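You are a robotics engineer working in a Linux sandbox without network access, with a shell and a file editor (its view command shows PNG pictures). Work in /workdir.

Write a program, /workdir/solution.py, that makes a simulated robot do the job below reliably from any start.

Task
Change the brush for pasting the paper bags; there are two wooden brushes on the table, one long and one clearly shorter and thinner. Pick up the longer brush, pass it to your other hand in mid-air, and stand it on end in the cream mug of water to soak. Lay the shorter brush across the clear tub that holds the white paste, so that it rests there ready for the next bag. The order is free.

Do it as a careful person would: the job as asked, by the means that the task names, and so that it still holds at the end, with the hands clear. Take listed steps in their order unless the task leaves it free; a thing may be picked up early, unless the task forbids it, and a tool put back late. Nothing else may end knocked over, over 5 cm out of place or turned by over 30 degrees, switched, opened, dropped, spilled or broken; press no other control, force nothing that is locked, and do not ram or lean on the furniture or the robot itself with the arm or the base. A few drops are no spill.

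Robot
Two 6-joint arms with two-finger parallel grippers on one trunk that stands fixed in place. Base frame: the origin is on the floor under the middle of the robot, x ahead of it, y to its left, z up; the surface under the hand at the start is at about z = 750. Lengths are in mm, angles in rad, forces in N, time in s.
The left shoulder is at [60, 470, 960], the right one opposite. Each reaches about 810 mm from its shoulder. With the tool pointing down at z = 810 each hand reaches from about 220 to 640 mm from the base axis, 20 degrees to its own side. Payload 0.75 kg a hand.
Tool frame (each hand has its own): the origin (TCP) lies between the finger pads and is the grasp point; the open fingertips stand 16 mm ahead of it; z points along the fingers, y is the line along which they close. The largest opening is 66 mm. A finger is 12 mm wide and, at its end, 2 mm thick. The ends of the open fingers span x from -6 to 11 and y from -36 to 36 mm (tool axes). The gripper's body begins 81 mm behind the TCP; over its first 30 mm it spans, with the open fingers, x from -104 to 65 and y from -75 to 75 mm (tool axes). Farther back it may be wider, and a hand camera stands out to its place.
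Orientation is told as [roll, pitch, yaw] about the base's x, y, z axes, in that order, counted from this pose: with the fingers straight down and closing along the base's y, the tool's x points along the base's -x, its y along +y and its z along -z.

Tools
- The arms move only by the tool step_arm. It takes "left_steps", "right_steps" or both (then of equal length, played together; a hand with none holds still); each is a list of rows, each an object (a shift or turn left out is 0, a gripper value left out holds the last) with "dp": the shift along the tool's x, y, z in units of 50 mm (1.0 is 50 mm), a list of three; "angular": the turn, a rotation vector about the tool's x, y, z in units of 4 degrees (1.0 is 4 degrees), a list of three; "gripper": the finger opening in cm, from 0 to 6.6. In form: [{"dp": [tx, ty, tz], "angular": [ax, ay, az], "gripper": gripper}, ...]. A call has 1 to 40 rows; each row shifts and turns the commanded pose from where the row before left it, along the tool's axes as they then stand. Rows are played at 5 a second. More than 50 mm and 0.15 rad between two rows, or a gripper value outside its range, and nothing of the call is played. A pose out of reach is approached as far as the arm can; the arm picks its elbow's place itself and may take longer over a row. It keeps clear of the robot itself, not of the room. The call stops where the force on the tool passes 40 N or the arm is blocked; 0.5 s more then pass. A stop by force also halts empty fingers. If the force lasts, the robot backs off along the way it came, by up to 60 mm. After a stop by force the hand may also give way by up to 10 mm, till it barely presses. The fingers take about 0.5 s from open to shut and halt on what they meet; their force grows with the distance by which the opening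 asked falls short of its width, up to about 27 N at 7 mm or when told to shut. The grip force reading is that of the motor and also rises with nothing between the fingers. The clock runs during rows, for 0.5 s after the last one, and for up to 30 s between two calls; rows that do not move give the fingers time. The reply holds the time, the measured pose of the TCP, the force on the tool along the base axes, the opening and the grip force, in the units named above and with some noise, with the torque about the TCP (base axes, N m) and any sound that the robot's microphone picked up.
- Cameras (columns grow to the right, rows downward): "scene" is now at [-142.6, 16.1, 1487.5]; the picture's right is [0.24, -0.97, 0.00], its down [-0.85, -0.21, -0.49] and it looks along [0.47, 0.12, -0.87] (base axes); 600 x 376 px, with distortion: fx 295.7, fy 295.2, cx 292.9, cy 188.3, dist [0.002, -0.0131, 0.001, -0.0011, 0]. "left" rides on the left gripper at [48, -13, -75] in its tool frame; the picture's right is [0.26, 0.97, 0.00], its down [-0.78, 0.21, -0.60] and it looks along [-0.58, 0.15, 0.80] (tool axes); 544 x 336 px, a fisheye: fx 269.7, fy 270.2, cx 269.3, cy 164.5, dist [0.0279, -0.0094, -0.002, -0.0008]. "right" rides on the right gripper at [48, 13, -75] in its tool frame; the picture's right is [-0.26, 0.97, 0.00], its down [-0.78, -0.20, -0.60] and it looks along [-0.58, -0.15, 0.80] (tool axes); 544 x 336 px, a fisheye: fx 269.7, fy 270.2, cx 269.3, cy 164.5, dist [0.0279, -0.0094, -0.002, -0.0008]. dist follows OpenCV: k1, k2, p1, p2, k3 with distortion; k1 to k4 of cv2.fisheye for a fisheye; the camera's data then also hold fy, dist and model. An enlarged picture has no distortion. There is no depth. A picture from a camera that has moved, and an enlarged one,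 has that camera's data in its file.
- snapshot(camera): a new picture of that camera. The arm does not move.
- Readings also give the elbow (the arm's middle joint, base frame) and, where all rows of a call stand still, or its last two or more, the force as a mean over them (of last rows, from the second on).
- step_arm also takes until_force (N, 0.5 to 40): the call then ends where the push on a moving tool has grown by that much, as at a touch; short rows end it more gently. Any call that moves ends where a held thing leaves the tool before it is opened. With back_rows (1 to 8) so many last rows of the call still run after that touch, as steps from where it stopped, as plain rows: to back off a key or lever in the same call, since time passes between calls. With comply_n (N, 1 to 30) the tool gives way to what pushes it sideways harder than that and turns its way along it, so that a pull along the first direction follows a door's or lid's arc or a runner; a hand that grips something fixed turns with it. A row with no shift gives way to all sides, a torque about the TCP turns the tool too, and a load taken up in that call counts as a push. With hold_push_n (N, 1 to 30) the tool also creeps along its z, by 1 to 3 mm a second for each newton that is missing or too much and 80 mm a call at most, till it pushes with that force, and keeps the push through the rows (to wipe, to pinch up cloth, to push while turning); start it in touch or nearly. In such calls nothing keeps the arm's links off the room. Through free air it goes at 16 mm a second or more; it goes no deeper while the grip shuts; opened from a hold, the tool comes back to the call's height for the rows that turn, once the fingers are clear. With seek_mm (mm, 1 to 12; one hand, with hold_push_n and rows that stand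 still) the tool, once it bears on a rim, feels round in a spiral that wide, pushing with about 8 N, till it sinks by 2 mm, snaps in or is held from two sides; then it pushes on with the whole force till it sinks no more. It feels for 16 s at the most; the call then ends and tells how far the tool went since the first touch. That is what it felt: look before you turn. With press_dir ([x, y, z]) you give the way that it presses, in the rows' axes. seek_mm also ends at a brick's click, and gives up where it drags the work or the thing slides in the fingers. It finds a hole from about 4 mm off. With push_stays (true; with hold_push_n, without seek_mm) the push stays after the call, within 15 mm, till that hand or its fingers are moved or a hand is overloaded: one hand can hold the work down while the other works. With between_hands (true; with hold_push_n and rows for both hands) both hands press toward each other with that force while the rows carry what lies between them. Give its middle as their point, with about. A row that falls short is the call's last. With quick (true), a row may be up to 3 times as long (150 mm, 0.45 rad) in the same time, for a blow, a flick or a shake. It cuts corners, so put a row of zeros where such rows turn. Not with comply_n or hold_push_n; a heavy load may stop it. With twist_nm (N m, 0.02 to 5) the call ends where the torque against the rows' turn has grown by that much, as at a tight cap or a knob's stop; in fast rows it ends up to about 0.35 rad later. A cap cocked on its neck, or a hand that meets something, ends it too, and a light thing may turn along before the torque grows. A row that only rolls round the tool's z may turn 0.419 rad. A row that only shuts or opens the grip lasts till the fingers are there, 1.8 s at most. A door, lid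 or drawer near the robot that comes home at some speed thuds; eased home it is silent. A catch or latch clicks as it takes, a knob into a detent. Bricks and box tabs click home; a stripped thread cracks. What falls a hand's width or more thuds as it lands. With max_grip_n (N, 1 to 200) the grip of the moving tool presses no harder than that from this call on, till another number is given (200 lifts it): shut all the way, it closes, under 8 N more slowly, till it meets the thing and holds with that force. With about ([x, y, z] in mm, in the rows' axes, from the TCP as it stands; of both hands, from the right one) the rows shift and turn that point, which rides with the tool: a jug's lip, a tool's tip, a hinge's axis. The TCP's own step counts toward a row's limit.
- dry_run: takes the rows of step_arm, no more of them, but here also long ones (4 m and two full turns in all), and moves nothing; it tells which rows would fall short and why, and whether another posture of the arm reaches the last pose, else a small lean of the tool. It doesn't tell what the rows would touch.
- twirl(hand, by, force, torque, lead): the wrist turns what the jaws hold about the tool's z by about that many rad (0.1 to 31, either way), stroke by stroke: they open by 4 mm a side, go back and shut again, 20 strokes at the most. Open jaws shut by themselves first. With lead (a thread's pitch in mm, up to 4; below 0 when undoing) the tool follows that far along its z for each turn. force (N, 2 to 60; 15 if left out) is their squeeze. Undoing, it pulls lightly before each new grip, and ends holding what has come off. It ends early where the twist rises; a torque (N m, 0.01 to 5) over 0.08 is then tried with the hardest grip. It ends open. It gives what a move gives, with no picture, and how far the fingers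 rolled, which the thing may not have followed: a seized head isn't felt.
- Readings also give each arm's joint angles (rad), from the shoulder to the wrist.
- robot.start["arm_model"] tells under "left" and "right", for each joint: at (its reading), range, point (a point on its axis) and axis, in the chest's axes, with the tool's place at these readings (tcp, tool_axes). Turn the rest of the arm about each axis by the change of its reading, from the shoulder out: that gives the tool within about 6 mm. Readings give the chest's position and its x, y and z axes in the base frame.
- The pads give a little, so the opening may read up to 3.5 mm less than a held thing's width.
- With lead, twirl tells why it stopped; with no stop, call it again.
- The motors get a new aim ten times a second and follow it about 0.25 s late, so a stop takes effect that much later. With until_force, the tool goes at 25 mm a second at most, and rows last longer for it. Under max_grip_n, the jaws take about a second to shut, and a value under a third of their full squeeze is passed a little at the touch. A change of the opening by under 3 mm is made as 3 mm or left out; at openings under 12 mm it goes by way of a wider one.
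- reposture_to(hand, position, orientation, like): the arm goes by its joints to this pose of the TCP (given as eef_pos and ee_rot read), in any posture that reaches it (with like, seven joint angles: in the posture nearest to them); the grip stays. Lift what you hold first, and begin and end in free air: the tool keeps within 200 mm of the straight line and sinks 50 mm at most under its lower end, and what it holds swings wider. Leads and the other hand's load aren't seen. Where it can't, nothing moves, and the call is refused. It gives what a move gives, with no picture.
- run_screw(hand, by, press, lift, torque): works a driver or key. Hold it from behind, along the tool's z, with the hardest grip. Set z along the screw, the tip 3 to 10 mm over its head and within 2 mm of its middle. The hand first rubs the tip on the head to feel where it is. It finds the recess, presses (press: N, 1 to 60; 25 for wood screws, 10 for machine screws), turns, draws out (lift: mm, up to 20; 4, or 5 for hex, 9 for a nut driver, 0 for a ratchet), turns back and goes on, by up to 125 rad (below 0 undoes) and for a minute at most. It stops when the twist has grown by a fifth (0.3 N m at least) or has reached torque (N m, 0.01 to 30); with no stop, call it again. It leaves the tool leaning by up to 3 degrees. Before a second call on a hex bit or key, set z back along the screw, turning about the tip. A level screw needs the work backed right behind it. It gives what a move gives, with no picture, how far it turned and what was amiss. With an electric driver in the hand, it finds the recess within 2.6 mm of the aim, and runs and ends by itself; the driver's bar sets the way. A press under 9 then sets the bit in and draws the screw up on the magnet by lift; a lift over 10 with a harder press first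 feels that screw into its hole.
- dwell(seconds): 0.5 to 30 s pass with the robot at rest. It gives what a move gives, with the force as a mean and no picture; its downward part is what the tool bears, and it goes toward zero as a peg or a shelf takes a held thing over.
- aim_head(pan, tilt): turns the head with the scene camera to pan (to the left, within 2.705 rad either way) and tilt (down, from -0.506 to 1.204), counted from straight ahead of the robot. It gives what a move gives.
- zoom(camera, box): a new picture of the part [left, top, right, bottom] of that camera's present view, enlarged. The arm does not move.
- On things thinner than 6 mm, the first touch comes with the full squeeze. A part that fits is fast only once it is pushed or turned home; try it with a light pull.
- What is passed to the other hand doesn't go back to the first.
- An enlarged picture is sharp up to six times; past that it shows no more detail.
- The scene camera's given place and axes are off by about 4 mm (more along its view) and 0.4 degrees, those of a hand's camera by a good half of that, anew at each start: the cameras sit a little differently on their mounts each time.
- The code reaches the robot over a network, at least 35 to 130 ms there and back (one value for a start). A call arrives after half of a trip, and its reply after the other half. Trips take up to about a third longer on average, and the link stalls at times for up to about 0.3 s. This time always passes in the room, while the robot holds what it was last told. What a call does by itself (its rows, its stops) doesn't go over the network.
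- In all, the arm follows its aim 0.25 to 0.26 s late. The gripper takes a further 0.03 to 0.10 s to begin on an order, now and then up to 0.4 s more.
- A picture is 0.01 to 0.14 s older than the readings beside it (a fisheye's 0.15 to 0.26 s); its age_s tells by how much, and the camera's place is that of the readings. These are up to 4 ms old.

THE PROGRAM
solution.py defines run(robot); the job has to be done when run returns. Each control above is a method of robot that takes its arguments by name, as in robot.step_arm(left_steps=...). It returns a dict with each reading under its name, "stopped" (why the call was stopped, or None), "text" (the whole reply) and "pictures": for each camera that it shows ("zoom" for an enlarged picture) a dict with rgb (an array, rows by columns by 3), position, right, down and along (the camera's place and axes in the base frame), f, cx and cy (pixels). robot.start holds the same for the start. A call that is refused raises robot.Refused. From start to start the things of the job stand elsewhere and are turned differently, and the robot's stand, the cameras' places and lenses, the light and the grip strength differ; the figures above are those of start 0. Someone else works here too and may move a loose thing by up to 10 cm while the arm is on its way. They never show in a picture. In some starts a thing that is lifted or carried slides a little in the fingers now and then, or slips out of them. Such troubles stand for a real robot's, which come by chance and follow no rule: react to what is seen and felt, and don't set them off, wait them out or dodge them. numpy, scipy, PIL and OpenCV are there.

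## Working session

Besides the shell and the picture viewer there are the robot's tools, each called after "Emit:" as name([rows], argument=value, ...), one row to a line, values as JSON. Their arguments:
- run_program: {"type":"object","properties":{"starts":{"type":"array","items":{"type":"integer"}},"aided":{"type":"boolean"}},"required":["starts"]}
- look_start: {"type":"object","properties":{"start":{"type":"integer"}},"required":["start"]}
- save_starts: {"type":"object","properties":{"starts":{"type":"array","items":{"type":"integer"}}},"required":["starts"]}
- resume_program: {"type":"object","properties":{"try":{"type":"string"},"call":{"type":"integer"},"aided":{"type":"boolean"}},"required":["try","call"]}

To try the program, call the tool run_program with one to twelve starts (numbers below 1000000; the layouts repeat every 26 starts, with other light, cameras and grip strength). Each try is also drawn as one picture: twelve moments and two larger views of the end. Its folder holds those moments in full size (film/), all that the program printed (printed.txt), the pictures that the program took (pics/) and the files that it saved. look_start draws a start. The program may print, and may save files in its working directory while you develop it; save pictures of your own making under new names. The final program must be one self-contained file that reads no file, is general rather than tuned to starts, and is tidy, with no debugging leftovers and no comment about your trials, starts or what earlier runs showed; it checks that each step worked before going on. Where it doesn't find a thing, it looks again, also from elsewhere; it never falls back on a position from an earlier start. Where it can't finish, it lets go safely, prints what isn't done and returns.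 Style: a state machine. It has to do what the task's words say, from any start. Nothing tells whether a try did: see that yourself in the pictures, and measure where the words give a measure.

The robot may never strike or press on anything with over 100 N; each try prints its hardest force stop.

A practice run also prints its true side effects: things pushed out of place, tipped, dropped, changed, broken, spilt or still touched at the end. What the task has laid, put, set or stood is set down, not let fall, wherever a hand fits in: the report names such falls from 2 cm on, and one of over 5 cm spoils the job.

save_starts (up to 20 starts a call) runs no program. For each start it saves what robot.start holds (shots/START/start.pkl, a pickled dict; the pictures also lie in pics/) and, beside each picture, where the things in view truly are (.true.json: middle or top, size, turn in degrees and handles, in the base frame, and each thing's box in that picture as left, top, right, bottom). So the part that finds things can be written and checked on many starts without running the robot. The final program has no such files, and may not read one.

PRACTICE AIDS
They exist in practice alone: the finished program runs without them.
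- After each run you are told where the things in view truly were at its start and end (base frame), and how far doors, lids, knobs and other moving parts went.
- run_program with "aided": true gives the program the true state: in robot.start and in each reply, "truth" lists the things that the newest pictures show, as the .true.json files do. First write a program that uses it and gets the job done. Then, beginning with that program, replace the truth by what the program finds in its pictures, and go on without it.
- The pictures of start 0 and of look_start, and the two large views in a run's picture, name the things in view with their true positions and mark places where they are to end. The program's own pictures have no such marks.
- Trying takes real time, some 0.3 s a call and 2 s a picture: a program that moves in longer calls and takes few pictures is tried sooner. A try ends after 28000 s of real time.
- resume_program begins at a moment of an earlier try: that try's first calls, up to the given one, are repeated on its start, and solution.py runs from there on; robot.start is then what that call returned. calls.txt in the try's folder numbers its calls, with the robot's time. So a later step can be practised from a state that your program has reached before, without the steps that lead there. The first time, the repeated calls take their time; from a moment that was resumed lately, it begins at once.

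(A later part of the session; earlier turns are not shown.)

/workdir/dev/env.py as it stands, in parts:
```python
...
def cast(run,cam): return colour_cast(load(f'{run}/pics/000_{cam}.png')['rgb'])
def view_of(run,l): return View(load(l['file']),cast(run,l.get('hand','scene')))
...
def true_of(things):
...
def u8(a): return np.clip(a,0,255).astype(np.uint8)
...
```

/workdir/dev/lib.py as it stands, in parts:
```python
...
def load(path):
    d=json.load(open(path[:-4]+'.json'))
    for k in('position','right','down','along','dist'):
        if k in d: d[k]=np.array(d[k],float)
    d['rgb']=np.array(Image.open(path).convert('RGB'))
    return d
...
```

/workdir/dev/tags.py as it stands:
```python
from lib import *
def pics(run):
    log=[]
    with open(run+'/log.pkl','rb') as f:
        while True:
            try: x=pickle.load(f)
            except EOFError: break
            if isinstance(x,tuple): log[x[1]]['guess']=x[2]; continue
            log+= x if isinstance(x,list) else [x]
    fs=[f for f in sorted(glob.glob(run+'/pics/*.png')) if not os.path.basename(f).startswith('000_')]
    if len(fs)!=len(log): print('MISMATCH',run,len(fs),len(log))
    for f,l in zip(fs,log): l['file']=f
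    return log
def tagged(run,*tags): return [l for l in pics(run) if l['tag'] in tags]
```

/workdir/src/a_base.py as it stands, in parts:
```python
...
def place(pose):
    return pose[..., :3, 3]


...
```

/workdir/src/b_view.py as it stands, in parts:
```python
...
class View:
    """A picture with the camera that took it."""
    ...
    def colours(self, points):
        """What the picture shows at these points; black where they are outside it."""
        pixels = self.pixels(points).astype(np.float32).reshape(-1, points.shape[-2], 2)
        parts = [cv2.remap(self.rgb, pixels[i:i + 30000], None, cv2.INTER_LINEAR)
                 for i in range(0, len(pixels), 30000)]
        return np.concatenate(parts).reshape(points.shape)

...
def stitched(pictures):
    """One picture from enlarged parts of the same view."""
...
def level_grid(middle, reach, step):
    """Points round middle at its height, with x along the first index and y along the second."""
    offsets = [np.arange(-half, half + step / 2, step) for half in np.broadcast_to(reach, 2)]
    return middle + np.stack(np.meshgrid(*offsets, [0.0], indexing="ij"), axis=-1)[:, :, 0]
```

```bash
cd /workdir && cat src/a_base.py src/d_rig.py
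```

```text
"""Change the pasting brush.

The long brush is picked up, passed to the other hand and stood in the mug; the
narrow one is laid across the paste tub. Lengths are in mm, angles in rad, and
poses are 4 x 4 matrices in the base frame (most functions take stacks of them).
"""
from collections import Counter, defaultdict
from dataclasses import dataclass, replace

import cv2
import numpy as np
from scipy import ndimage
from scipy.optimize import least_squares
from scipy.spatial.transform import Rotation

X, Y, Z = np.eye(3)
DEG = np.pi / 180
HANDS = ("left", "right")
OTHER = {"left": "right", "right": "left"}

# The things of the job.
TABLE = 750.0
MUG_RIM, MUG_FLOOR = TABLE + 95, TABLE + 7
MUG_RADIUS, MUG_BORE, MUG_HANDLE = 39.0, 35.0, 78.0
TUB_RIM, PASTE_TOP = TABLE + 56, TABLE + 46
TUB_HALF, TUB_CORNER = np.array([89.0, 60.0]), 16.0


@dataclass(frozen=True)
class Kind:
    """A brush. Its frame has the origin at the butt and x towards the bristles."""
    name: str
    length: float
    wood: float
    balance: float
    diameters: tuple  # of the wooden handle, at equal steps from the butt to the ferrule

    def radius(self, s):
        steps = np.linspace(0, self.wood, len(self.diameters))
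        return np.interp(s, steps, self.diameters) / 2


LONG = Kind("long brush", 341.0, 280.0, 190.0, (8.4, 9.7, 10.6, 11.3, 12.3, 12.0))
NARROW = Kind("narrow brush", 248.0, 185.0, 135.0, (6.2, 7.2, 8.0, 8.7, 9.6, 9.2))

# The robot.
SHOULDER = {"left": np.array([60.0, 470.0, 960.0]), "right": np.array([60.0, -470.0, 960.0])}
UPPER_ARM, FOREARM, WRIST_TO_TCP, ELBOW_OFFSET = 305.9, 300.0, 200.0, 0.1974
JOINT_LOW = np.array([-2.0, -1.5, 0.7, -2.85, 0.25, -2.9])
JOINT_HIGH = np.array([2.0, 1.17, 2.9, 2.85, 2.05, 2.9])
PLATE_FRONT, PLATE_BOTTOM, PLATE_TOP = 175.0, 790.0, 831.0
KEEP_OUT = 7.0  # the controller holds the arms this far off the plate
FINGERTIP, WIDE_OPEN = 16.0, 66.0
HAND_CAMERA = np.array([48.0, 0.0, -75.0])
NECK, NECK_TO_EYE = np.array([-207.0, 0.0, 1505.0]), 80.0
TOOL_DOWN = np.diag([-1.0, 1.0, -1.0])


class Trouble(Exception):
    """A step did not work out."""


# ---------------------------------------------------------------- geometry

def unit(v):
    return v / np.maximum(np.linalg.norm(v, axis=-1, keepdims=True), 1e-9)


def dot(a, b):
    return np.sum(a * b, axis=-1)


def heading(angle):
    return np.stack([np.cos(angle), np.sin(angle), np.zeros_like(angle)], axis=-1)


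def scaled(amount, v):
    return np.asarray(amount, float)[..., None] * v


def pose_of(rotation, origin):
    origin = np.asarray(origin, float)
    pose = np.zeros(np.broadcast_shapes(rotation.shape[:-2], origin.shape[:-1]) + (4, 4))
    pose[..., :3, :3], pose[..., :3, 3], pose[..., 3, 3] = rotation, origin, 1
    return pose


def shift(offset):
    return pose_of(np.eye(3), offset)


def turn(axis, angle):
    angle = np.asarray(angle, float)[..., None, None]
    skew = np.cross(np.eye(3), axis)
    return pose_of(np.eye(3) + np.sin(angle) * skew + (1 - np.cos(angle)) * skew @ skew, np.zeros(3))


def frame(origin, x, z_hint=-Z):
    """The pose with this x axis whose z axis is nearest to z_hint."""
    x = unit(x)
    y = unit(np.cross(z_hint, x))
    return pose_of(np.stack(np.broadcast_arrays(x, y, np.cross(x, y)), axis=-1), origin)


def swivel(a, b):
    """The least turn from direction a to direction b."""
    return pose_of(Rotation.align_vectors([b], [a])[0].as_matrix(), np.zeros(3))


def inverse(pose):
    rotation = np.swapaxes(pose[..., :3, :3], -1, -2)
    return pose_of(rotation, -(rotation @ pose[..., :3, 3:])[..., 0])


def place(pose):
    return pose[..., :3, 3]


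def axis_of(pose, index=0):
    return pose[..., :3, index]


def along(brush, s):
    """The point of a brush at s from its butt."""
    return place(brush) + scaled(s, axis_of(brush))


def carry(pose, points):
    return points @ np.swapaxes(pose[..., :3, :3], -1, -2) + place(pose)[..., None, :]


def twist(a, b):
    """The rotation vector from pose a to pose b, in a's axes."""
    return Rotation.from_matrix(a[:3, :3].T @ b[:3, :3]).as_rotvec()


def gap(a, b):
    return np.linalg.norm(place(a) - place(b), axis=-1)


def between(a, b, shares):
    """Poses on the straight way from a to b."""
    rotations = a[:3, :3] @ Rotation.from_rotvec(scaled(shares, twist(a, b))).as_matrix()
    return pose_of(rotations, place(a) + scaled(shares, place(b) - place(a)))


def combinations(*options):
    return [grid.ravel() for grid in np.meshgrid(*options, indexing="ij")]


# ---------------------------------------------------------------- arm model

def solve_joints(hand, pose):
    """The joint angles for a pose of the TCP, with the elbow up and the wrist bent forward."""
    wrist = place(pose) - WRIST_TO_TCP * axis_of(pose, 2) - SHOULDER[hand]
    waist = np.arctan2(wrist[..., 1], wrist[..., 0])
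    cosine = (dot(wrist, wrist) - UPPER_ARM ** 2 - FOREARM ** 2) / (2 * UPPER_ARM * FOREARM)
    bend = np.arccos(np.clip(cosine, -1, 1))
    upper = (np.arctan2(np.hypot(wrist[..., 0], wrist[..., 1]), wrist[..., 2])
             - np.arctan2(FOREARM * np.sin(bend), UPPER_ARM + FOREARM * np.cos(bend)))
    rest = turn(Y, -upper - bend) @ turn(Z, -waist) @ pose
    return np.stack([waist, upper - ELBOW_OFFSET, bend + ELBOW_OFFSET,
                     np.arctan2(rest[..., 1, 2], rest[..., 0, 2]),
                     np.arccos(np.clip(rest[..., 2, 2], -1, 1)),
                     np.arctan2(rest[..., 2, 1], -rest[..., 2, 0])], axis=-1)


def links(hand, joints):
    """The elbow, the wrist and the TCP's pose at these joint angles."""
    q = np.moveaxis(joints, -1, 0)
    upper = shift(SHOULDER[hand]) @ turn(Z, q[0]) @ turn(Y, q[1] + ELBOW_OFFSET)
    elbow = upper @ shift(UPPER_ARM * Z) @ turn(Y, q[2] - ELBOW_OFFSET)
    wrist = elbow @ shift(FOREARM * Z) @ turn(Z, q[3]) @ turn(Y, q[4]) @ turn(Z, q[5])
    return place(elbow), place(wrist), wrist @ shift(WRIST_TO_TCP * Z)


def strain(joints):
    """A cost that grows towards the joints' limits, the stretched arm and the straight wrist."""
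    room = np.minimum(joints - JOINT_LOW, JOINT_HIGH - joints)
    cost = np.clip(1 - room / np.array([0.3, 0.2, 0.35, 0.4, 0.35, 0.35]), 0, None) ** 2 @ [3, 3, 8, 3, 3, 3]
    return np.where(room.min(-1) < 0, np.inf, cost)


FINGER_BALLS = np.array([[2, 1, 3, 7], [-3, 4, -13, 8], [7, 4, -13, 8], [-10, 7, -30, 10],
                         [14, 7, -30, 10], [-15, 8, -52, 11], [18, 8, -52, 11]], float)
BODY_BALLS = np.array([[x, y, -86, 15] for x in (-15, 15) for y in (-62, -31, 0, 31, 62)]
                      + [[-82, 0, -95, 30], [-45, 0, -100, 20], [50, 0, -76, 20],
                         [-10, 0, -120, 32], [0, 0, -160, 35]], float)


def tool_balls(opening):
    """Balls (x, y, z, radius) that fill the gripper, in the tool frame."""
    finger = FINGER_BALLS + [0, opening / 2, 0, 0]
    return np.concatenate([finger, finger * [1, -1, 1, 1], BODY_BALLS])


def brush_balls(kind, brush):
    points = carry(brush, scaled(np.linspace(0, kind.length, 20), X))
    return np.concatenate([points, np.full(points.shape[:-1] + (1,), 5.0)], axis=-1)


def arm_balls(hand, joints, tool):
    """Balls that fill the arm and what is given in its tool frame, in the base frame."""
    elbow, wrist, tcp = links(hand, joints)
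    elbow, wrist = elbow[..., None, :], wrist[..., None, :]
    shares = np.linspace(0, 1, 7)[:, None]
    points = np.concatenate([carry(tcp, tool[..., :3]), wrist + shares * (elbow - wrist),
                             elbow + shares[1:3] * (SHOULDER[hand] - elbow)], axis=-2)
    radii = np.concatenate([np.broadcast_to(tool[..., 3], points.shape[:-2] + tool.shape[-2:-1]),
                            np.full(points.shape[:-2] + (9,), 45.0)], axis=-1)
    return np.concatenate([points, radii[..., None]], axis=-1)


# ---------------------------------------------------------------- obstacles
# An obstacle is a function that gives the distance of points from it.

def outside(*excess):
    excess = np.stack(excess, axis=-1)
    return np.linalg.norm(np.maximum(excess, 0), axis=-1) + np.minimum(excess.max(-1), 0)


def table_top(points):
    return points[..., 2] - TABLE


def base_plate(points):
    height = np.maximum(points[..., 2] - PLATE_TOP, PLATE_BOTTOM - points[..., 2])
    return outside(points[..., 0] - PLATE_FRONT, height) - KEEP_OUT


def post(centre, radius, top):
    return lambda p: outside(np.linalg.norm(p[..., :2] - centre[:2], axis=-1) - radius, p[..., 2] - top)


def heap(balls):
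    return lambda p: np.min([np.linalg.norm(p - ball[:3], axis=-1) - ball[3] for ball in balls], axis=0)


def rod(kind, brush):
    def distance(points):
        s = np.clip(dot(points - place(brush), axis_of(brush)), 0, kind.length)
        return np.linalg.norm(points - along(brush, s), axis=-1) - 6
    return distance


def beyond_rim(tub, points):
    """How far points lie outside the tub's outline, seen from above."""
    x, y = np.moveaxis(np.abs((points - place(tub)) @ tub[:3, :2]) - TUB_HALF + TUB_CORNER, -1, 0)
    return outside(x, y) - TUB_CORNER


def ground(tub, points):
    """The height of what lies under points: the table, the tub's rim or the paste."""
    beyond = beyond_rim(tub, points)
    return np.select([beyond > 3, beyond > -9], [TABLE, TUB_RIM], PASTE_TOP)


def tub_body(tub):
    def distance(points):
        beyond, z = beyond_rim(tub, points), points[..., 2]
        return np.minimum(outside(np.abs(beyond + 4) - 4, z - TUB_RIM), outside(beyond, z - PASTE_TOP))
    return distance


def mug_body(mug, handle_ways):
    """A mug is told by the middle of its rim."""
    handles = [post(mug + 58 * way, MUG_HANDLE - 60, MUG_RIM - 8) for way in handle_ways]
    parts = [post(mug, MUG_RADIUS + 2, MUG_RIM)] + handles
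    return lambda points: np.min([part(points) for part in parts], axis=0)


FIXTURES = [table_top, base_plate] + [post(SHOULDER[hand], radius, top) for hand in HANDS
                                      for radius, top in ((112, 865), (70, 1000))]


def clearances(balls, obstacles):
    return np.stack([np.min(obstacle(balls[..., :3]) - balls[..., 3], axis=-1)
                     for obstacle in obstacles], axis=-1)


def crowding(balls, obstacles, wanted=20.0):
    """A cost that grows as the balls come near an obstacle, and is infinite within one."""
    room = clearances(balls, obstacles)
    cost = np.sum(np.clip(1 - room / wanted, 0, None) ** 2, axis=-1)
    return np.where(room.min(-1) < 0, np.inf, 3 * cost)


def screened(balls, eye, rays, distances, margin):
    """For each ray from the eye, whether one of the balls is in its way within the distance."""
    offsets = balls[..., None, :3] - eye
    miss = np.linalg.norm(np.cross(offsets, rays[..., None, :, :]), axis=-1)
    nearer = np.linalg.norm(offsets, axis=-1) < distances[..., None, :]
    return np.any((miss < balls[..., None, 3] + margin) & nearer, axis=-2)


def awkwardness(hand, poses, tool, obstacles, wanted=20.0):
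    """The cost of each of a stack of poses; tool holds the same balls for all, or a set for each."""
    joints = solve_joints(hand, poses)
    cost = strain(joints)
    free = np.isfinite(cost)
    balls = arm_balls(hand, joints[free], tool if tool.ndim == 2 else tool[free])
    cost[free] += crowding(balls, obstacles, wanted)
    return cost


# ---------------------------------------------------------------- motion

TOUCH = 9.5  # N, more than the joints' friction shows on the way down


class Rig:
    """Moves the arms. The joints are soft, so every move starts from the measured pose."""

    def __init__(self, robot):
        self.robot, self.reading = robot, robot.start
        self.held = {}  # by hand: the kind of brush and the grip on it

    def pose(self, hand):
        rotation = Rotation.from_euler("xyz", self.reading[hand + "_ee_rot"]).as_matrix()
        return pose_of(rotation @ TOOL_DOWN, self.reading[hand + "_eef_pos"])

    def joints(self, hand):
        return solve_joints(hand, self.pose(hand))

    def opening(self, hand):
        return self.reading[hand + "_width"]

    def grips_something(self, hand):
        return 0.8 < self.opening(hand) < 15.0

    def tool(self, hand):
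        """Balls that fill the gripper and what it holds."""
        balls = tool_balls(self.opening(hand))
        return np.concatenate([balls, brush_balls(*self.held[hand])]) if hand in self.held else balls

    def play(self, hand, rows, may_touch=False):
        try:
            self.reading = self.robot.step_arm(**{hand + "_steps": rows})
        except self.robot.Refused as refusal:
            raise Trouble(f"a move of the {hand} arm was refused: {refusal}") from None
        dbg_move(self, hand, rows)  #DBG
        for holder in list(self.held):
            if not self.grips_something(holder):
                raise Trouble(f"the {self.held.pop(holder)[0].name} slipped out of the {holder} hand")
        if self.reading["stopped"] and not may_touch:
            raise Trouble(f"the {hand} arm stopped: {self.reading['stopped']}")

    def open(self, hand, *openings):
        """Bring the fingers to these openings in turn. A call can end early, so the last one is checked."""
        for steps in (openings, openings[-1:], openings[-1:]):
            self.play(hand, [{"gripper": opening / 10} for opening in steps] + [{}])
            if abs(self.opening(hand) - openings[-1]) < 5:
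                return
        raise Trouble(f"the {hand} hand does not open")

    def grasp(self, hand, kind, brush):
        grip = centred(inverse(self.pose(hand)) @ brush)
        self.play(hand, [{"gripper": 0}, {}])
        if not self.grips_something(hand):
            raise Trouble(f"the {hand} hand missed the {kind.name}")
        self.held[hand] = kind, grip

    def release(self, hand, opening):
        """Open the fingers step by step."""
        del self.held[hand]
        self.open(hand, 16, *np.arange(16, opening, 8), opening, opening)

    def follow(self, hand, poses, pace, may_touch=False):
        """Go through the poses, gently at both ends, by at most pace mm a row."""
        sizes = [max(gap(a, b), 280 * np.linalg.norm(twist(a, b))) for a, b in zip(poses, poses[1:])]
        marks = np.r_[0, np.cumsum(sizes)]
        count = int(marks[-1] / pace) + 3
        if count > 39 and len(poses) > 2:
            self.follow(hand, poses[:len(poses) // 2 + 1], pace)
            return self.follow(hand, poses[len(poses) // 2:], pace)
        count = min(count, 39)
        speeds = np.minimum(np.minimum(np.arange(count), np.arange(count)[::-1]) + 1, 3)
        indices = np.interp(np.r_[0, np.cumsum(speeds)] / speeds.sum() * marks[-1], marks, np.arange(len(poses)))
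        stops = [between(poses[i], poses[i + 1], np.array([index - i]))[0]
                 for index, i in zip(indices, np.minimum(indices.astype(int), len(poses) - 2))]
        self.play(hand, [{"dp": list(place(inverse(a) @ b) / 50), "angular": list(twist(a, b) / (4 * DEG))}
                         for a, b in zip(stops, stops[1:])] + [{}], may_touch)
        if gap(self.pose(hand), poses[-1]) > 45:
            raise Trouble(f"the {hand} arm did not get where it was sent")

    def move(self, hand, goal, pace, may_touch=False):
        self.follow(hand, [self.pose(hand), goal], pace, may_touch)

    def touch_down(self, hand, goal):
        """Move along the fingers of a pose down to the table, and on until their tips bear on it."""
        tips = np.stack(combinations((-4, 8), np.array([-0.5, 0.5]) * self.opening(hand), FINGERTIP), axis=-1)
        goal = backed_off(goal, (carry(goal, tips)[:, 2].min() - TABLE + 2) / axis_of(goal, 2)[2])
        if carry(self.pose(hand), tips)[:, 2].min() < TABLE + 8:
            self.settle(hand, backed_off(goal, NEAR), 7.0)
        self.move(hand, goal, 10.0, may_touch=True)
        for _ in range(4):
            if self.reading[hand + "_ft_force"][2] > TOUCH or self.reading["stopped"]:
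                return
            self.move(hand, raised(self.pose(hand), -3), 10.0, may_touch=True)

    def settle(self, hand, goal, tolerance=3.0, tries=4):
        """Move, and correct the pose until it is read within the tolerance."""
        for _ in range(tries):
            pose = self.pose(hand)
            if gap(pose, goal) < tolerance and np.linalg.norm(twist(pose, goal)) < 0.6 * DEG * tolerance:
                return
            self.move(hand, goal, 15.0)
```

```bash
cd /workdir && cat dev/paste2.py; python3 dev/paste2.py 031 176 177 181; ls runs/031_start176 runs/031_start176/film
```

```text
from env import *
import sys
from PIL import Image
ims=[]
for s in sys.argv[2:]:
    run=f'/workdir/runs/{sys.argv[1]}_start{s}'; P=pics(run); row=[]
    T=true_of(sum([l['truth'] for l in P[:4]],[]))
    S=[i for i,l in enumerate(P) if l['tag']=='survey']
    views=[View(stitched([load(l['file']) for l in P[k:k+4]]),cast(run,'scene')) for k in (S[0],S[-8])]+[view_of(run,l) for l in P if l['tag']=='lay_narrow'][-2:]+[View(stitched([load(l['file']) for l in P[-4:]]),cast(run,'scene'))]
    for v in views:
        row.append(u8(v.colours(level_grid(place(T['tub'])-15*Z,(100,115),0.9)))[::-1,::-1])
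    ims.append(np.hstack(row))
Image.fromarray(np.vstack(ims)).save('o.png')
runs/031_start176:
calls.txt
dbg.txt
film
film.png
log.pkl
pics
printed.txt
solution.py

runs/031_start176/film:
00_0s.png
01_12s.png
02_23s.png
03_41s.png
04_53s.png
05_67s.png
06_85s.png
07_96s.png
08_111s.png
09_126s.png
10_141s.png
11_152s.png
```

```bash
cd /workdir/dev && python3 paste2.py 031 176 177 181; ls -la o.png ../o.png
```

```text
-rw-r--r-- 1 agent agent 942716 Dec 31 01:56 ../o.png
-rw-r--r-- 1 agent agent 942716 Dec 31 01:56 o.png
```

View /workdir/dev/o.png

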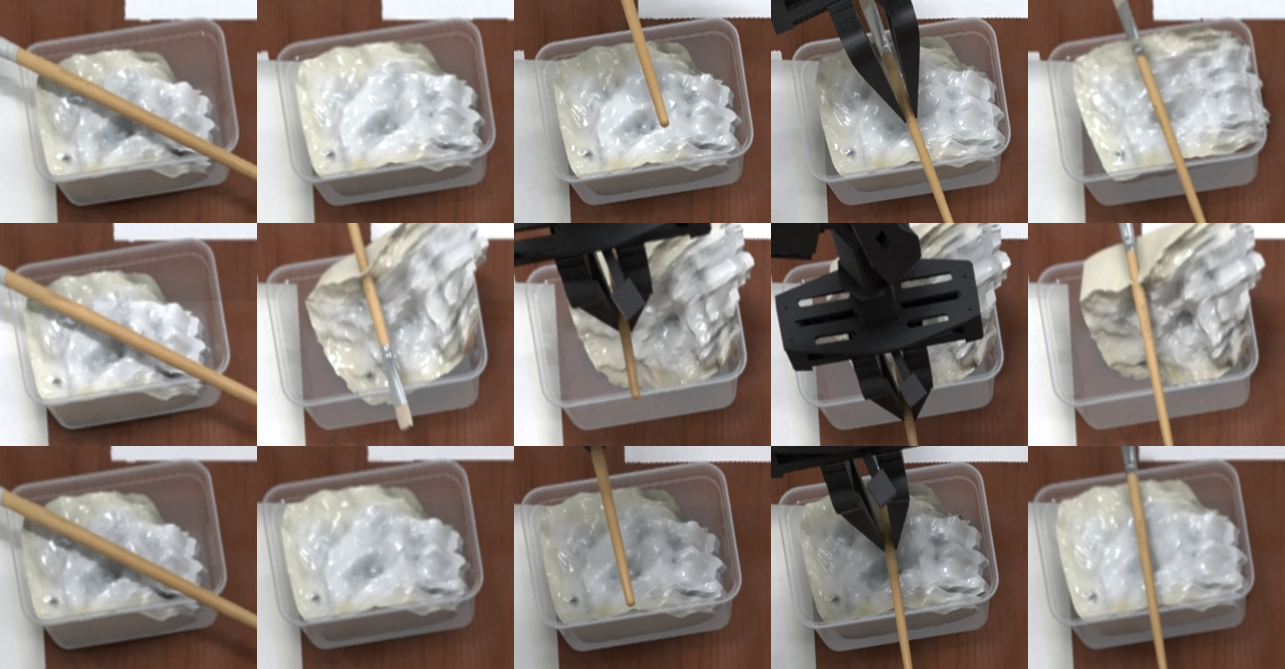

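View /workdir/runs/031_start176/film.png

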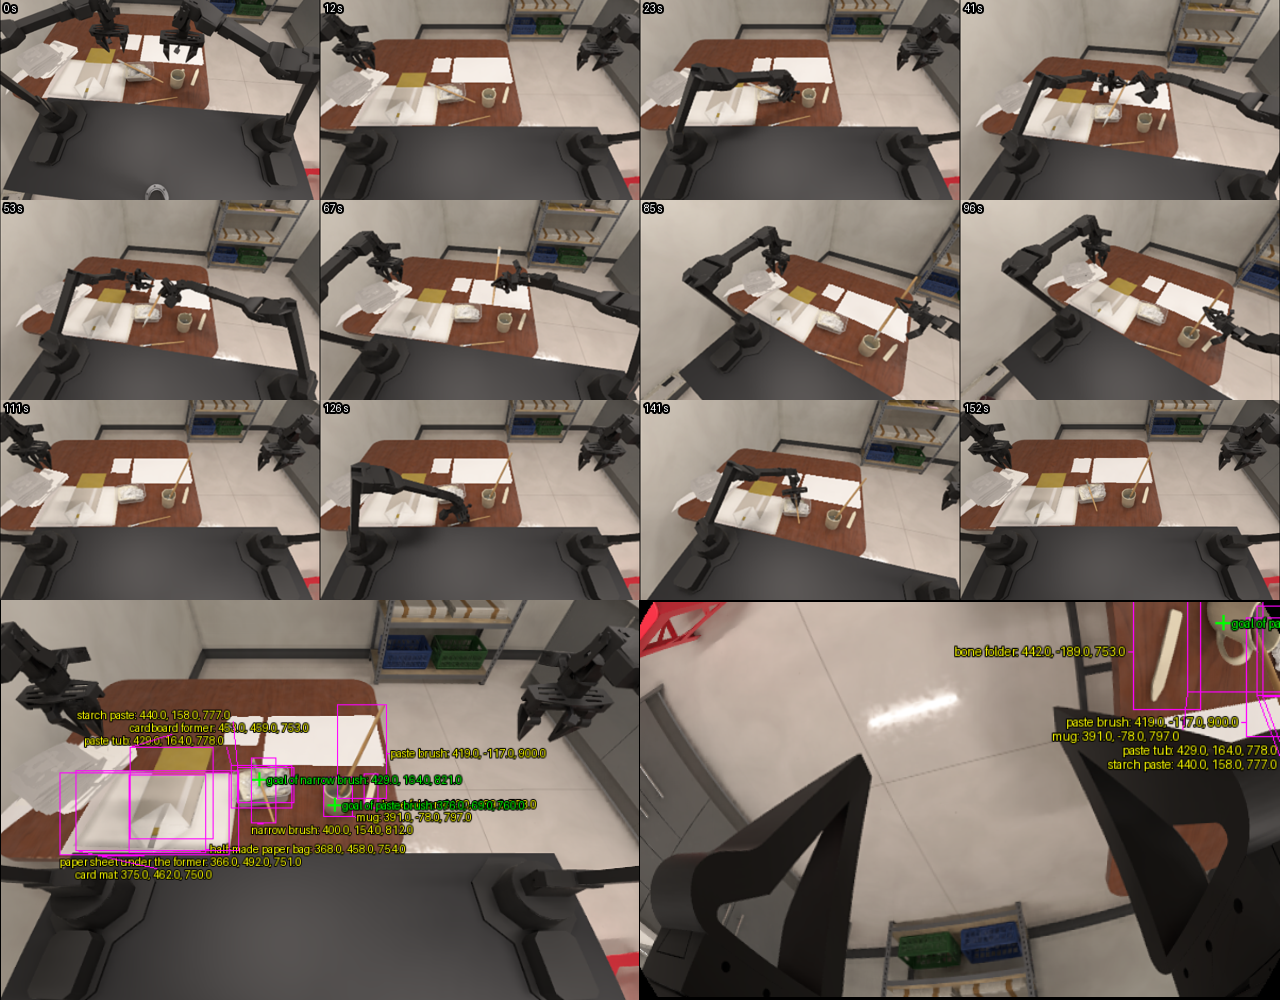

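```bash
cd /workdir && grep -n -E "STATE|lay|held|narrow mid|TROUBLE|tub \[" runs/031_start177/dbg.txt | cut -c1-200 | tail -60; sed -n '/STATE lay_narrow/,/STATE survey/p' runs/031_start177/dbg.txt | cut -c1-170 | head -60
```

```text
1:STATE survey t0 cpu1
16:  tub [429.1 166.6 806. ] 99 TRUE [429.0, 164.0, 778.0] yaw-81.0 foot750.0
18:  narrow mid[242.3  82.5 755. ] yaw109.6 el0.0 TRUE [243.0, 82.0, 755.0] yaw109.0 el1 foot749.0
19:STATE pick_long t6 cpu3
37:STATE pass_on t27 cpu6
42:  held mid[452.2 -46.9 966.5] yaw32.1 el-0.4 TRUE [453.0, -48.0, 967.0] yaw32.0 el3 foot955.0
64:STATE stand_long t58 cpu7
73:  held mid[ 548.6 -107.5 1097.8] yaw162.5 el-66.2 TRUE [553.0, -112.0, 1089.0] yaw162.0 el65 foot930.0
84:  held mid[ 562.8 -103.  1021.2] yaw161.5 el-67.3 TRUE [563.0, -107.0, 1015.0] yaw162.0 el64 foot857.0
95:  held mid[539.8 -97.2 915.6] yaw159.9 el-65.1 TRUE [540.0, -102.0, 912.0] yaw160.0 el64 foot755.0
100:STATE survey t95 cpu10
112:  tub [426.8 170.7 806. ] 99 TRUE [428.0, 164.0, 778.0] yaw-81.0 foot750.0
114:  narrow mid[243.1  82.8 755. ] yaw109.4 el0.0 TRUE [243.0, 82.0, 755.0] yaw109.0 el1 foot749.0
115:STATE pick_narrow t101 cpu11
139:STATE lay_narrow t129 cpu13
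146:  held mid[417.5 172.8 908.9] yaw9.8 el-0.4 TRUE [412.0, 168.0, 907.0] yaw10.0 el6 foot890.0
147:  lay change [ 1.1 -3.2  2.4] [-0.1 -5.   0.6]
150:  lay error [ 1.4 -2.7  2.4]
154:  held mid[401.8 163.5 816.9] yaw9.9 el-5.2 TRUE [411.0, 162.0, 812.0] yaw9.0 el2 foot803.0
157:STATE survey t149 cpu15
169:  tub [431.9 164.2 806. ] 99 TRUE [428.0, 164.0, 778.0] yaw-81.0 foot750.0
171:  narrow mid[407.3 168.5 810.9] yaw13.2 el7.2 TRUE [406.0, 162.0, 818.0] yaw12.0 el12 foot788.0
172:STATE pick_narrow t155 cpu16
193:STATE lay_narrow t180 cpu18
200:  held mid[459.7 171.7 908.4] yaw-170.4 el1.5 TRUE [459.0, 168.0, 902.0] yaw-171.0 el5 foot887.0
201:  lay change [-5.9 -4.8  1.5] [-0.1  5.   0.5]
208:  lay error [ 0.8 -1.3  0.3]
212:  held mid[473.  170.2 813.9] yaw-171.0 el-2.1 TRUE [455.0, 163.0, 817.0] yaw-170.0 el12 foot786.0
215:STATE survey t208 cpu19
226:  tub [430.3 166.2 806. ] 99 TRUE [428.0, 163.0, 778.0] yaw-81.0 foot750.0
228:  narrow mid[466.8 177.3 816.3] yaw-165.1 el-4.8 TRUE [454.0, 167.0, 822.0] yaw-166.0 el9 foot798.0
229:STATE pick_narrow t214 cpu21
247:STATE lay_narrow t236 cpu22
253:  held mid[410.6 165.2 913.4] yaw9.5 el0.5 TRUE [415.0, 163.0, 910.0] yaw9.0 el3 foot899.0
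254:  lay change [-0.2 -3.3  2.4] [0.4 5.  1. ]
258:  lay error [0.2 0.2 0.4]
262:  held mid[401.1 163.3 809.7] yaw10.6 el-5.0 TRUE [413.0, 161.0, 817.0] yaw9.0 el8 foot795.0
265:STATE survey t259 cpu23
277:  tub [428.4 163.9 806. ] 96 TRUE [428.0, 163.0, 778.0] yaw-81.0 foot750.0
279:  narrow mid[412.7 167.9 812.2] yaw11.1 el5.9 TRUE [411.0, 161.0, 818.0] yaw10.0 el11 foot790.0
STATE lay_narrow t129 cpu13
  plan cost 1.3 s 127 grip [-126.9   -0.    19.4] [ 1.   0.  -0.1]
      t134 l n21 p[420.7 168.4 928.3] q[-38  26  79  -4  77 134] F[-11   8  -2] w8.4 g33.7 
      t136 l n4 p[421.8 170.1 918.2] q[-38  27  79  -3  77 133] F[-5  6  1] w8.4 g32.9 
    pic#24 zoom
    tub score 1.01 paste 1.00 3010
    measure n49 whole[1 0] misfit 16.8 bias 0.24 d [ 0.2 -3.4 -0.5] a [-0.6  0.5]
  held mid[417.5 172.8 908.9] yaw9.8 el-0.4 TRUE [412.0, 168.0, 907.0] yaw10.0 el6 foot890.0
  lay change [ 1.1 -3.2  2.4] [-0.1 -5.   0.6]
      t140 l n8 p[421.2 164.9 849.5] q[-37  35  79  -7  72 137] F[-2  2  5] w8.4 g32.9 
      t142 l n9 p[422.4 163.7 825.3] q[-37  37  81  -7  68 138] F[ 4 -3  6] w8.4 g33.2 
  lay error [ 1.4 -2.7  2.4]
    pic#25 zoom
    tub score 0.84 paste 1.00 3341
    measure n55 whole[1 0] misfit 12.9 bias 0.18 d [-15.7  -2.9   0.2] a [-1.7  0.5]
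  held mid[401.8 163.5 816.9] yaw9.9 el-5.2 TRUE [411.0, 162.0, 812.0] yaw9.0 el2 foot803.0
      t147 l n6 p[422.  164.9 824.3] q[-37  37  81  -7  68 138] F[-1  2  1] w24.6 g0.0 
      t149 l n10 p[416.3 169.4 876.4] q[-37  33  77  -7  78 137] F[-3  1 -8] w24.6 g0.0 
STATE survey t149 cpu15
STATE lay_narrow t180 cpu18
  plan cost 1.9 s 61 grip [61.1  0.  -3.7] [-1. -0. -0.]
      t187 l n35 p[513.2 173.1 916.5] q[-33  39  59   1  79 137] F[-15  10  -1] w5.1 g32.8 
      t189 l n5 p[515.4 177.2 900.1] q[-33  41  59   1  79 138] F[-13   7   1] w5.1 g33.4 
    pic#33 zoom
    tub score 0.82 paste 1.00 3782
    measure n33 whole[0 1] misfit 4.8 bias 0.35 d [-7.2  3.9 -1. ] a [-0.5 -1.3]
  held mid[459.7 171.7 908.4] yaw-170.4 el1.5 TRUE [459.0, 168.0, 902.0] yaw-171.0 el5 foot887.0
  lay change [-5.9 -4.8  1.5] [-0.1  5.   0.5]
      t193 l n8 p[514.5 171.5 835.1] q[-35  42  70   5  63 134] F[ 6 -2  7] w5.1 g33.0 
      t194 l n4 p[509.8 174.6 828.5] q[-35  42  71   5  62 134] F[ 8 -3  4] w5.1 g33.1 
      t196 l n4 p[507.3 174.1 826.8] q[-35  42  71   5  62 134] F[ 9 -4  1] w5.1 g33.2 
      t197 l n4 p[506.7 173.9 826.4] q[-35  42  72   5  62 134] F[ 3 -1 -2] w5.1 g32.9 
      t200 l n8 p[511.1 168.7 820.8] q[-35  42  72   5  60 134] F[ 4 -2  6] w4.9 g33.4 
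      t201 l n5 p[509.8 171.2 806.7] q[-35  44  72   5  59 133] F[-1  2  5] w4.9 g33.5 
  lay error [ 0.8 -1.3  0.3]
    pic#34 zoom
    tub score 0.70 paste 1.00 3870
    measure n13 whole[0 1] misfit 8.8 bias 0.40 d [-27.3   4.8  -1.4] a [-0.3 -3.2]
  held mid[473.  170.2 813.9] yaw-171.0 el-2.1 TRUE [455.0, 163.0, 817.0] yaw-170.0 el12 foot786.0
      t206 l n6 p[509.8 171.4 805.4] q[-35  44  72   5  59 133] F[-2  2  0] w26.7 g0.1 
      t208 l n10 p[503.8 175.9 860.2] q[-35  40  68   5  70 134] F[-7  5 -7] w26.7 g0.1 
STATE survey t208 cpu19
STATE lay_narrow t236 cpu22
  plan cost 3.0 s 70 grip [ 69.2   0.  -10.1] [-1.   0.   0.1]
      t244 l n34 p[357.3 153.  910.2] q[-50  17  97   7  62 -61] F[ 12 -13   0] w5.1 g32.9 
    pic#42 zoom
    tub score 0.74 paste 1.00 3149
    measure n20 whole[1 0] misfit 14.1 bias 0.39 d [ 0.4 -3.3 -0.6] a [-1.   0.3]
  held mid[410.6 165.2 913.4] yaw9.5 el0.5 TRUE [415.0, 163.0, 910.0] yaw9.0 el3 foot899.0
  lay change [-0.2 -3.3  2.4] [0.4 5.  1. ]
      t248 l n8 p[357.8 147.1 850.5] q[-48  24  99   2  55 -57] F[ 2 -2  4] w5.1 g33.0 
      t249 l n5 p[356.7 150.7 836.2] q[-48  25  99   2  54 -57] F[-1  0  4] w5.1 g33.5 
      t252 l n9 p[356.1 151.3 811.4] q[-48  28 100   1  51 -57] F[ 2 -2  6] w4.9 g33.1 
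  lay error [0.2 0.2 0.4]
    pic#43 zoom
    tub score 0.54 paste 1.00 1767
    measure n26 whole[1 0] misfit 13.2 bias 0.21 d [-7.8 -3.1 -0.2] a [-2.6 -0.1]
  held mid[401.1 163.3 809.7] yaw10.6 el-5.0 TRUE [413.0, 161.0, 817.0] yaw9.0 el8 foot795.0
      t256 l n6 p[355.8 151.5 811. ] q[-48  28 100   1  51 -57] F[-2  3 -1] w27.0 g0.1 
      t259 l n10 p[351.3 156.4 867.2] q[-48  23  97   1  62 -56] F[-1  2 -9] w27.0 g0.1 
```

```bash
cd /workdir && cat dev/env.py; cat src/x_dbg.py
```

```text
from tags import *
import time
np.set_printoptions(precision=1,suppress=True,linewidth=200)
for f in ('a_base','b_view','b_find','c_plan'):
    if os.path.exists(f'/workdir/src/{f}.py'): exec(compile(open(f'/workdir/src/{f}.py').read(),f,'exec'))
OLD=['/workdir/runs/'+r for r in ['007_start0','008_start3','008_start9','008_start12','008_start15','008_start19','008_start24']]
def cast(run,cam): return colour_cast(load(f'{run}/pics/000_{cam}.png')['rgb'])
def view_of(run,l): return View(load(l['file']),cast(run,l.get('hand','scene')))
def survey_of(run): return View(stitched([load(l['file']) for l in tagged(run,'tile')]),cast(run,'scene'))
def true_of(things):
    T={t['name']:t for t in things}; o={}
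    for n,k,key in(('paste brush',LONG,'long'),('narrow brush',NARROW,'narrow')):
        if n in T:
            u=heading(np.array(T[n]['yaw']*DEG)); o[key]=frame(np.array(T[n]['centre'])-u*k.length/2,u)
    if 'mug' in T:
        u=heading(np.array(T['mug']['yaw']*DEG)); c=np.array(T['mug']['centre'])-19*u; c[2]=MUG_RIM; o['mug']=frame(c,u,Z)
    if 'paste tub' in T:
        t=np.array(T['paste tub']['centre']); t[2]=TUB_RIM; o['tub']=frame(t,heading(np.array(T['paste tub']['yaw']*DEG)),Z)
    return o
def u8(a): return np.clip(a,0,255).astype(np.uint8)
def poly(im,v,P,col=(0,255,0)):
    p=v.pixels(np.array(P))
    if np.abs(p).max()<1e4: cv2.polylines(im,[np.int32(p*16)],False,col,1,cv2.LINE_AA,4)
def dbg(*a): print(*a,end=' ')
DBG={}
def dbg(*a): print(*a)
def dbg_brush(b, kind):
    u = axis_of(b)
    return f"mid{along(b, kind.length/2)} yaw{np.degrees(np.arctan2(u[1],u[0])):.1f} el{np.degrees(np.arcsin(u[2])):.1f}"
def tcp_of(l,h=None):
    h=h or l['hand']; r=l['reading']
    return pose_of(Rotation.from_euler('xyz',r[h+'_ee_rot']).as_matrix()@TOOL_DOWN,r[h+'_eef_pos'])
def show_fit(v,kind,b,tr):
    im=u8(v.rgb).copy()
    if tr is not None:
        for p in v.pixels(tr.eye+tr.sides.reshape(-1,3)*100): cv2.circle(im,np.int32(p*16).tolist(),10,(0,0,255),-1,cv2.LINE_AA,4)
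        for p,w in zip(v.pixels(v.eye+tr.ends*100),tr.whole): cv2.circle(im,np.int32(p).tolist(),5,(0,255,0) if w else (255,0,0),1)
    if b is not None: poly(im,v,along(b,np.linspace(0,kind.length,30)))
    return im
def dbg_guess(*a): pass


import pickle as _pk, builtins as _bi, time as _time
np.set_printoptions(precision=1, suppress=True, linewidth=200)
_LOG, DBG, _T, _N = [], {}, {}, {'state': '', 'job': None}
_OUT, _PK = open('dbg.txt', 'w'), open('log.pkl', 'wb')
def dbg(*a):
    _bi.print(*a, file=_OUT, flush=True)
def dbg_move(rig, hand, rows):
    r = rig.reading
    dbg(f"      t{r['time']:.0f} {hand[0]} n{len(rows)} p{place(rig.pose(hand))} q{np.round(np.degrees(rig.joints(hand))).astype(int)} F{np.round(r[hand+'_ft_force']).astype(int)} w{r[hand+'_width']} g{r[hand+'_grasp_force']}", r['stopped'] or '', *[f'{k}: {v}' for k, v in r.items() if 'sound' in k or 'hear' in k])
    for line in r['text'].split('\n'):
        if 'out of reach' in line or 'heard' in line or 'sound' in line or 'thud' in line: dbg('   NOTE', line[:260])
    if r['stopped']: dbg('   TEXT', r['text'][:300].replace('\n', ' | '))
def dbg_pic(cam, reply):
    truth = [t for t in reply.get('truth', []) if 'yaw' in t]
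    for t in truth: _T[t['name']] = t
    j = _N['job']
    _LOG.append(dict(tag=_N['state'], cam=cam, truth=truth, held={h: (k.name, g) for h, (k, g) in j.rig.held.items()}, reading={k: v for k, v in j.rig.reading.items() if k not in ('pictures', 'truth', 'text', 'arm_model')}, **({} if cam == 'zoom' else {'hand': cam})))
    _pk.dump(_LOG[-1], _PK); _PK.flush()
    dbg(f"    pic#{len(_LOG)-1} {cam}")
def dbg_state(job, state):
    _N['state'], _N['job'] = state.__name__, job
    if state.__name__ != 'choose': dbg('STATE', state.__name__, f"t{job.rig.reading['time']:.0f} cpu{_time.process_time():.0f}")
def dbg_brush(b, kind):
    if b is None: return 'None'
    u = axis_of(b)
    return f"mid{along(b, kind.length/2)} yaw{np.degrees(np.arctan2(u[1],u[0])):.1f} el{np.degrees(np.arcsin(u[2])):.1f}"
def _true(name, kind=None):
    t = _T.get(name)
    if not t: return ''
    el = f" el{np.degrees(np.arcsin(np.clip((t['foot_top_z'][1]-t['foot_top_z'][0]-9)/kind.length,0,1))):.0f}" if kind else ''
    return f"TRUE {t['centre']} yaw{t['yaw']}{el} foot{t['foot_top_z'][0]}"
def dbg_true(kind, b):
    dbg('  held', dbg_brush(b, kind), _true('paste brush' if kind is LONG else 'narrow brush', kind))
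def dbg_world(j):
    dbg('  mug', j.mug, len(j.handle_ways), _true('mug')); dbg('  tub', place(j.tub), round(np.degrees(np.arctan2(j.tub[1,0], j.tub[0,0]))), _true('paste tub'))
    dbg('  long', dbg_brush(j.lying.get(LONG, j.standing), LONG), _true('paste brush', LONG)); dbg('  narrow', dbg_brush(j.lying.get(NARROW), NARROW), _true('narrow brush', NARROW))
def dbg_guess(*a):
    _pk.dump(('guess', len(_LOG) - 1, a), _PK); _PK.flush()

def dbg_tip(j, b):
    t, m = _T.get('paste brush'), _T.get('mug')
    if not t or not m: return
    ext = t['foot_top_z'][1] - t['foot_top_z'][0]; el = 1.0
    for _ in range(4): el = np.arcsin(np.clip((ext - 9 * np.cos(el)) / 341, 0, 1))
    tip = np.array(t['centre']) + 170.5 * (heading(t['yaw'] * DEG) * np.cos(el) - Z * np.sin(el))
    mug = np.array(m['centre']) - 19 * heading(m['yaw'] * DEG); mug[2] = MUG_RIM
    dbg('  TIPERR', along(b, 341) - j.mug - tip + mug, 'true', tip - mug)
```

```bash
cd /workdir/dev && cat > paste3.py <<'E'
from env import *
import sys
from PIL import Image, ImageDraw
run=f'/workdir/runs/{sys.argv[1]}_start{sys.argv[2]}'; P=pics(run)
T=true_of(sum([l['truth'] for l in P[:4]],[]))
ims=[]; i=0
while i<len(P):
    l=P[i]
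    if l['tag']=='survey':
        v=View(stitched([load(x['file']) for x in P[i:i+4]]),cast(run,'scene')); i+=4
    elif l['cam']=='zoom':
        v=view_of(run,l); i+=1
    else:
        i+=1; continue
    g=level_grid(place(T['tub'])-15*Z,(110,115),0.9)
    im=u8(np.nan_to_num(v.colours(g)))[::-1,::-1].copy()
    if im.std()<5: continue
    cv2.putText(im,f"{i-1} {l['tag']} t{l['reading']['time']:.0f}",(3,14),0,0.45,(0,255,0),1,cv2.LINE_AA)
    ims.append(im)
while len(ims)%5: ims.append(ims[0]*0)
Image.fromarray(np.vstack([np.hstack(ims[k:k+5]) for k in range(0,len(ims),5)])).save('o.png')
E
python3 paste3.py 031 177
```

```text
(no output)
```

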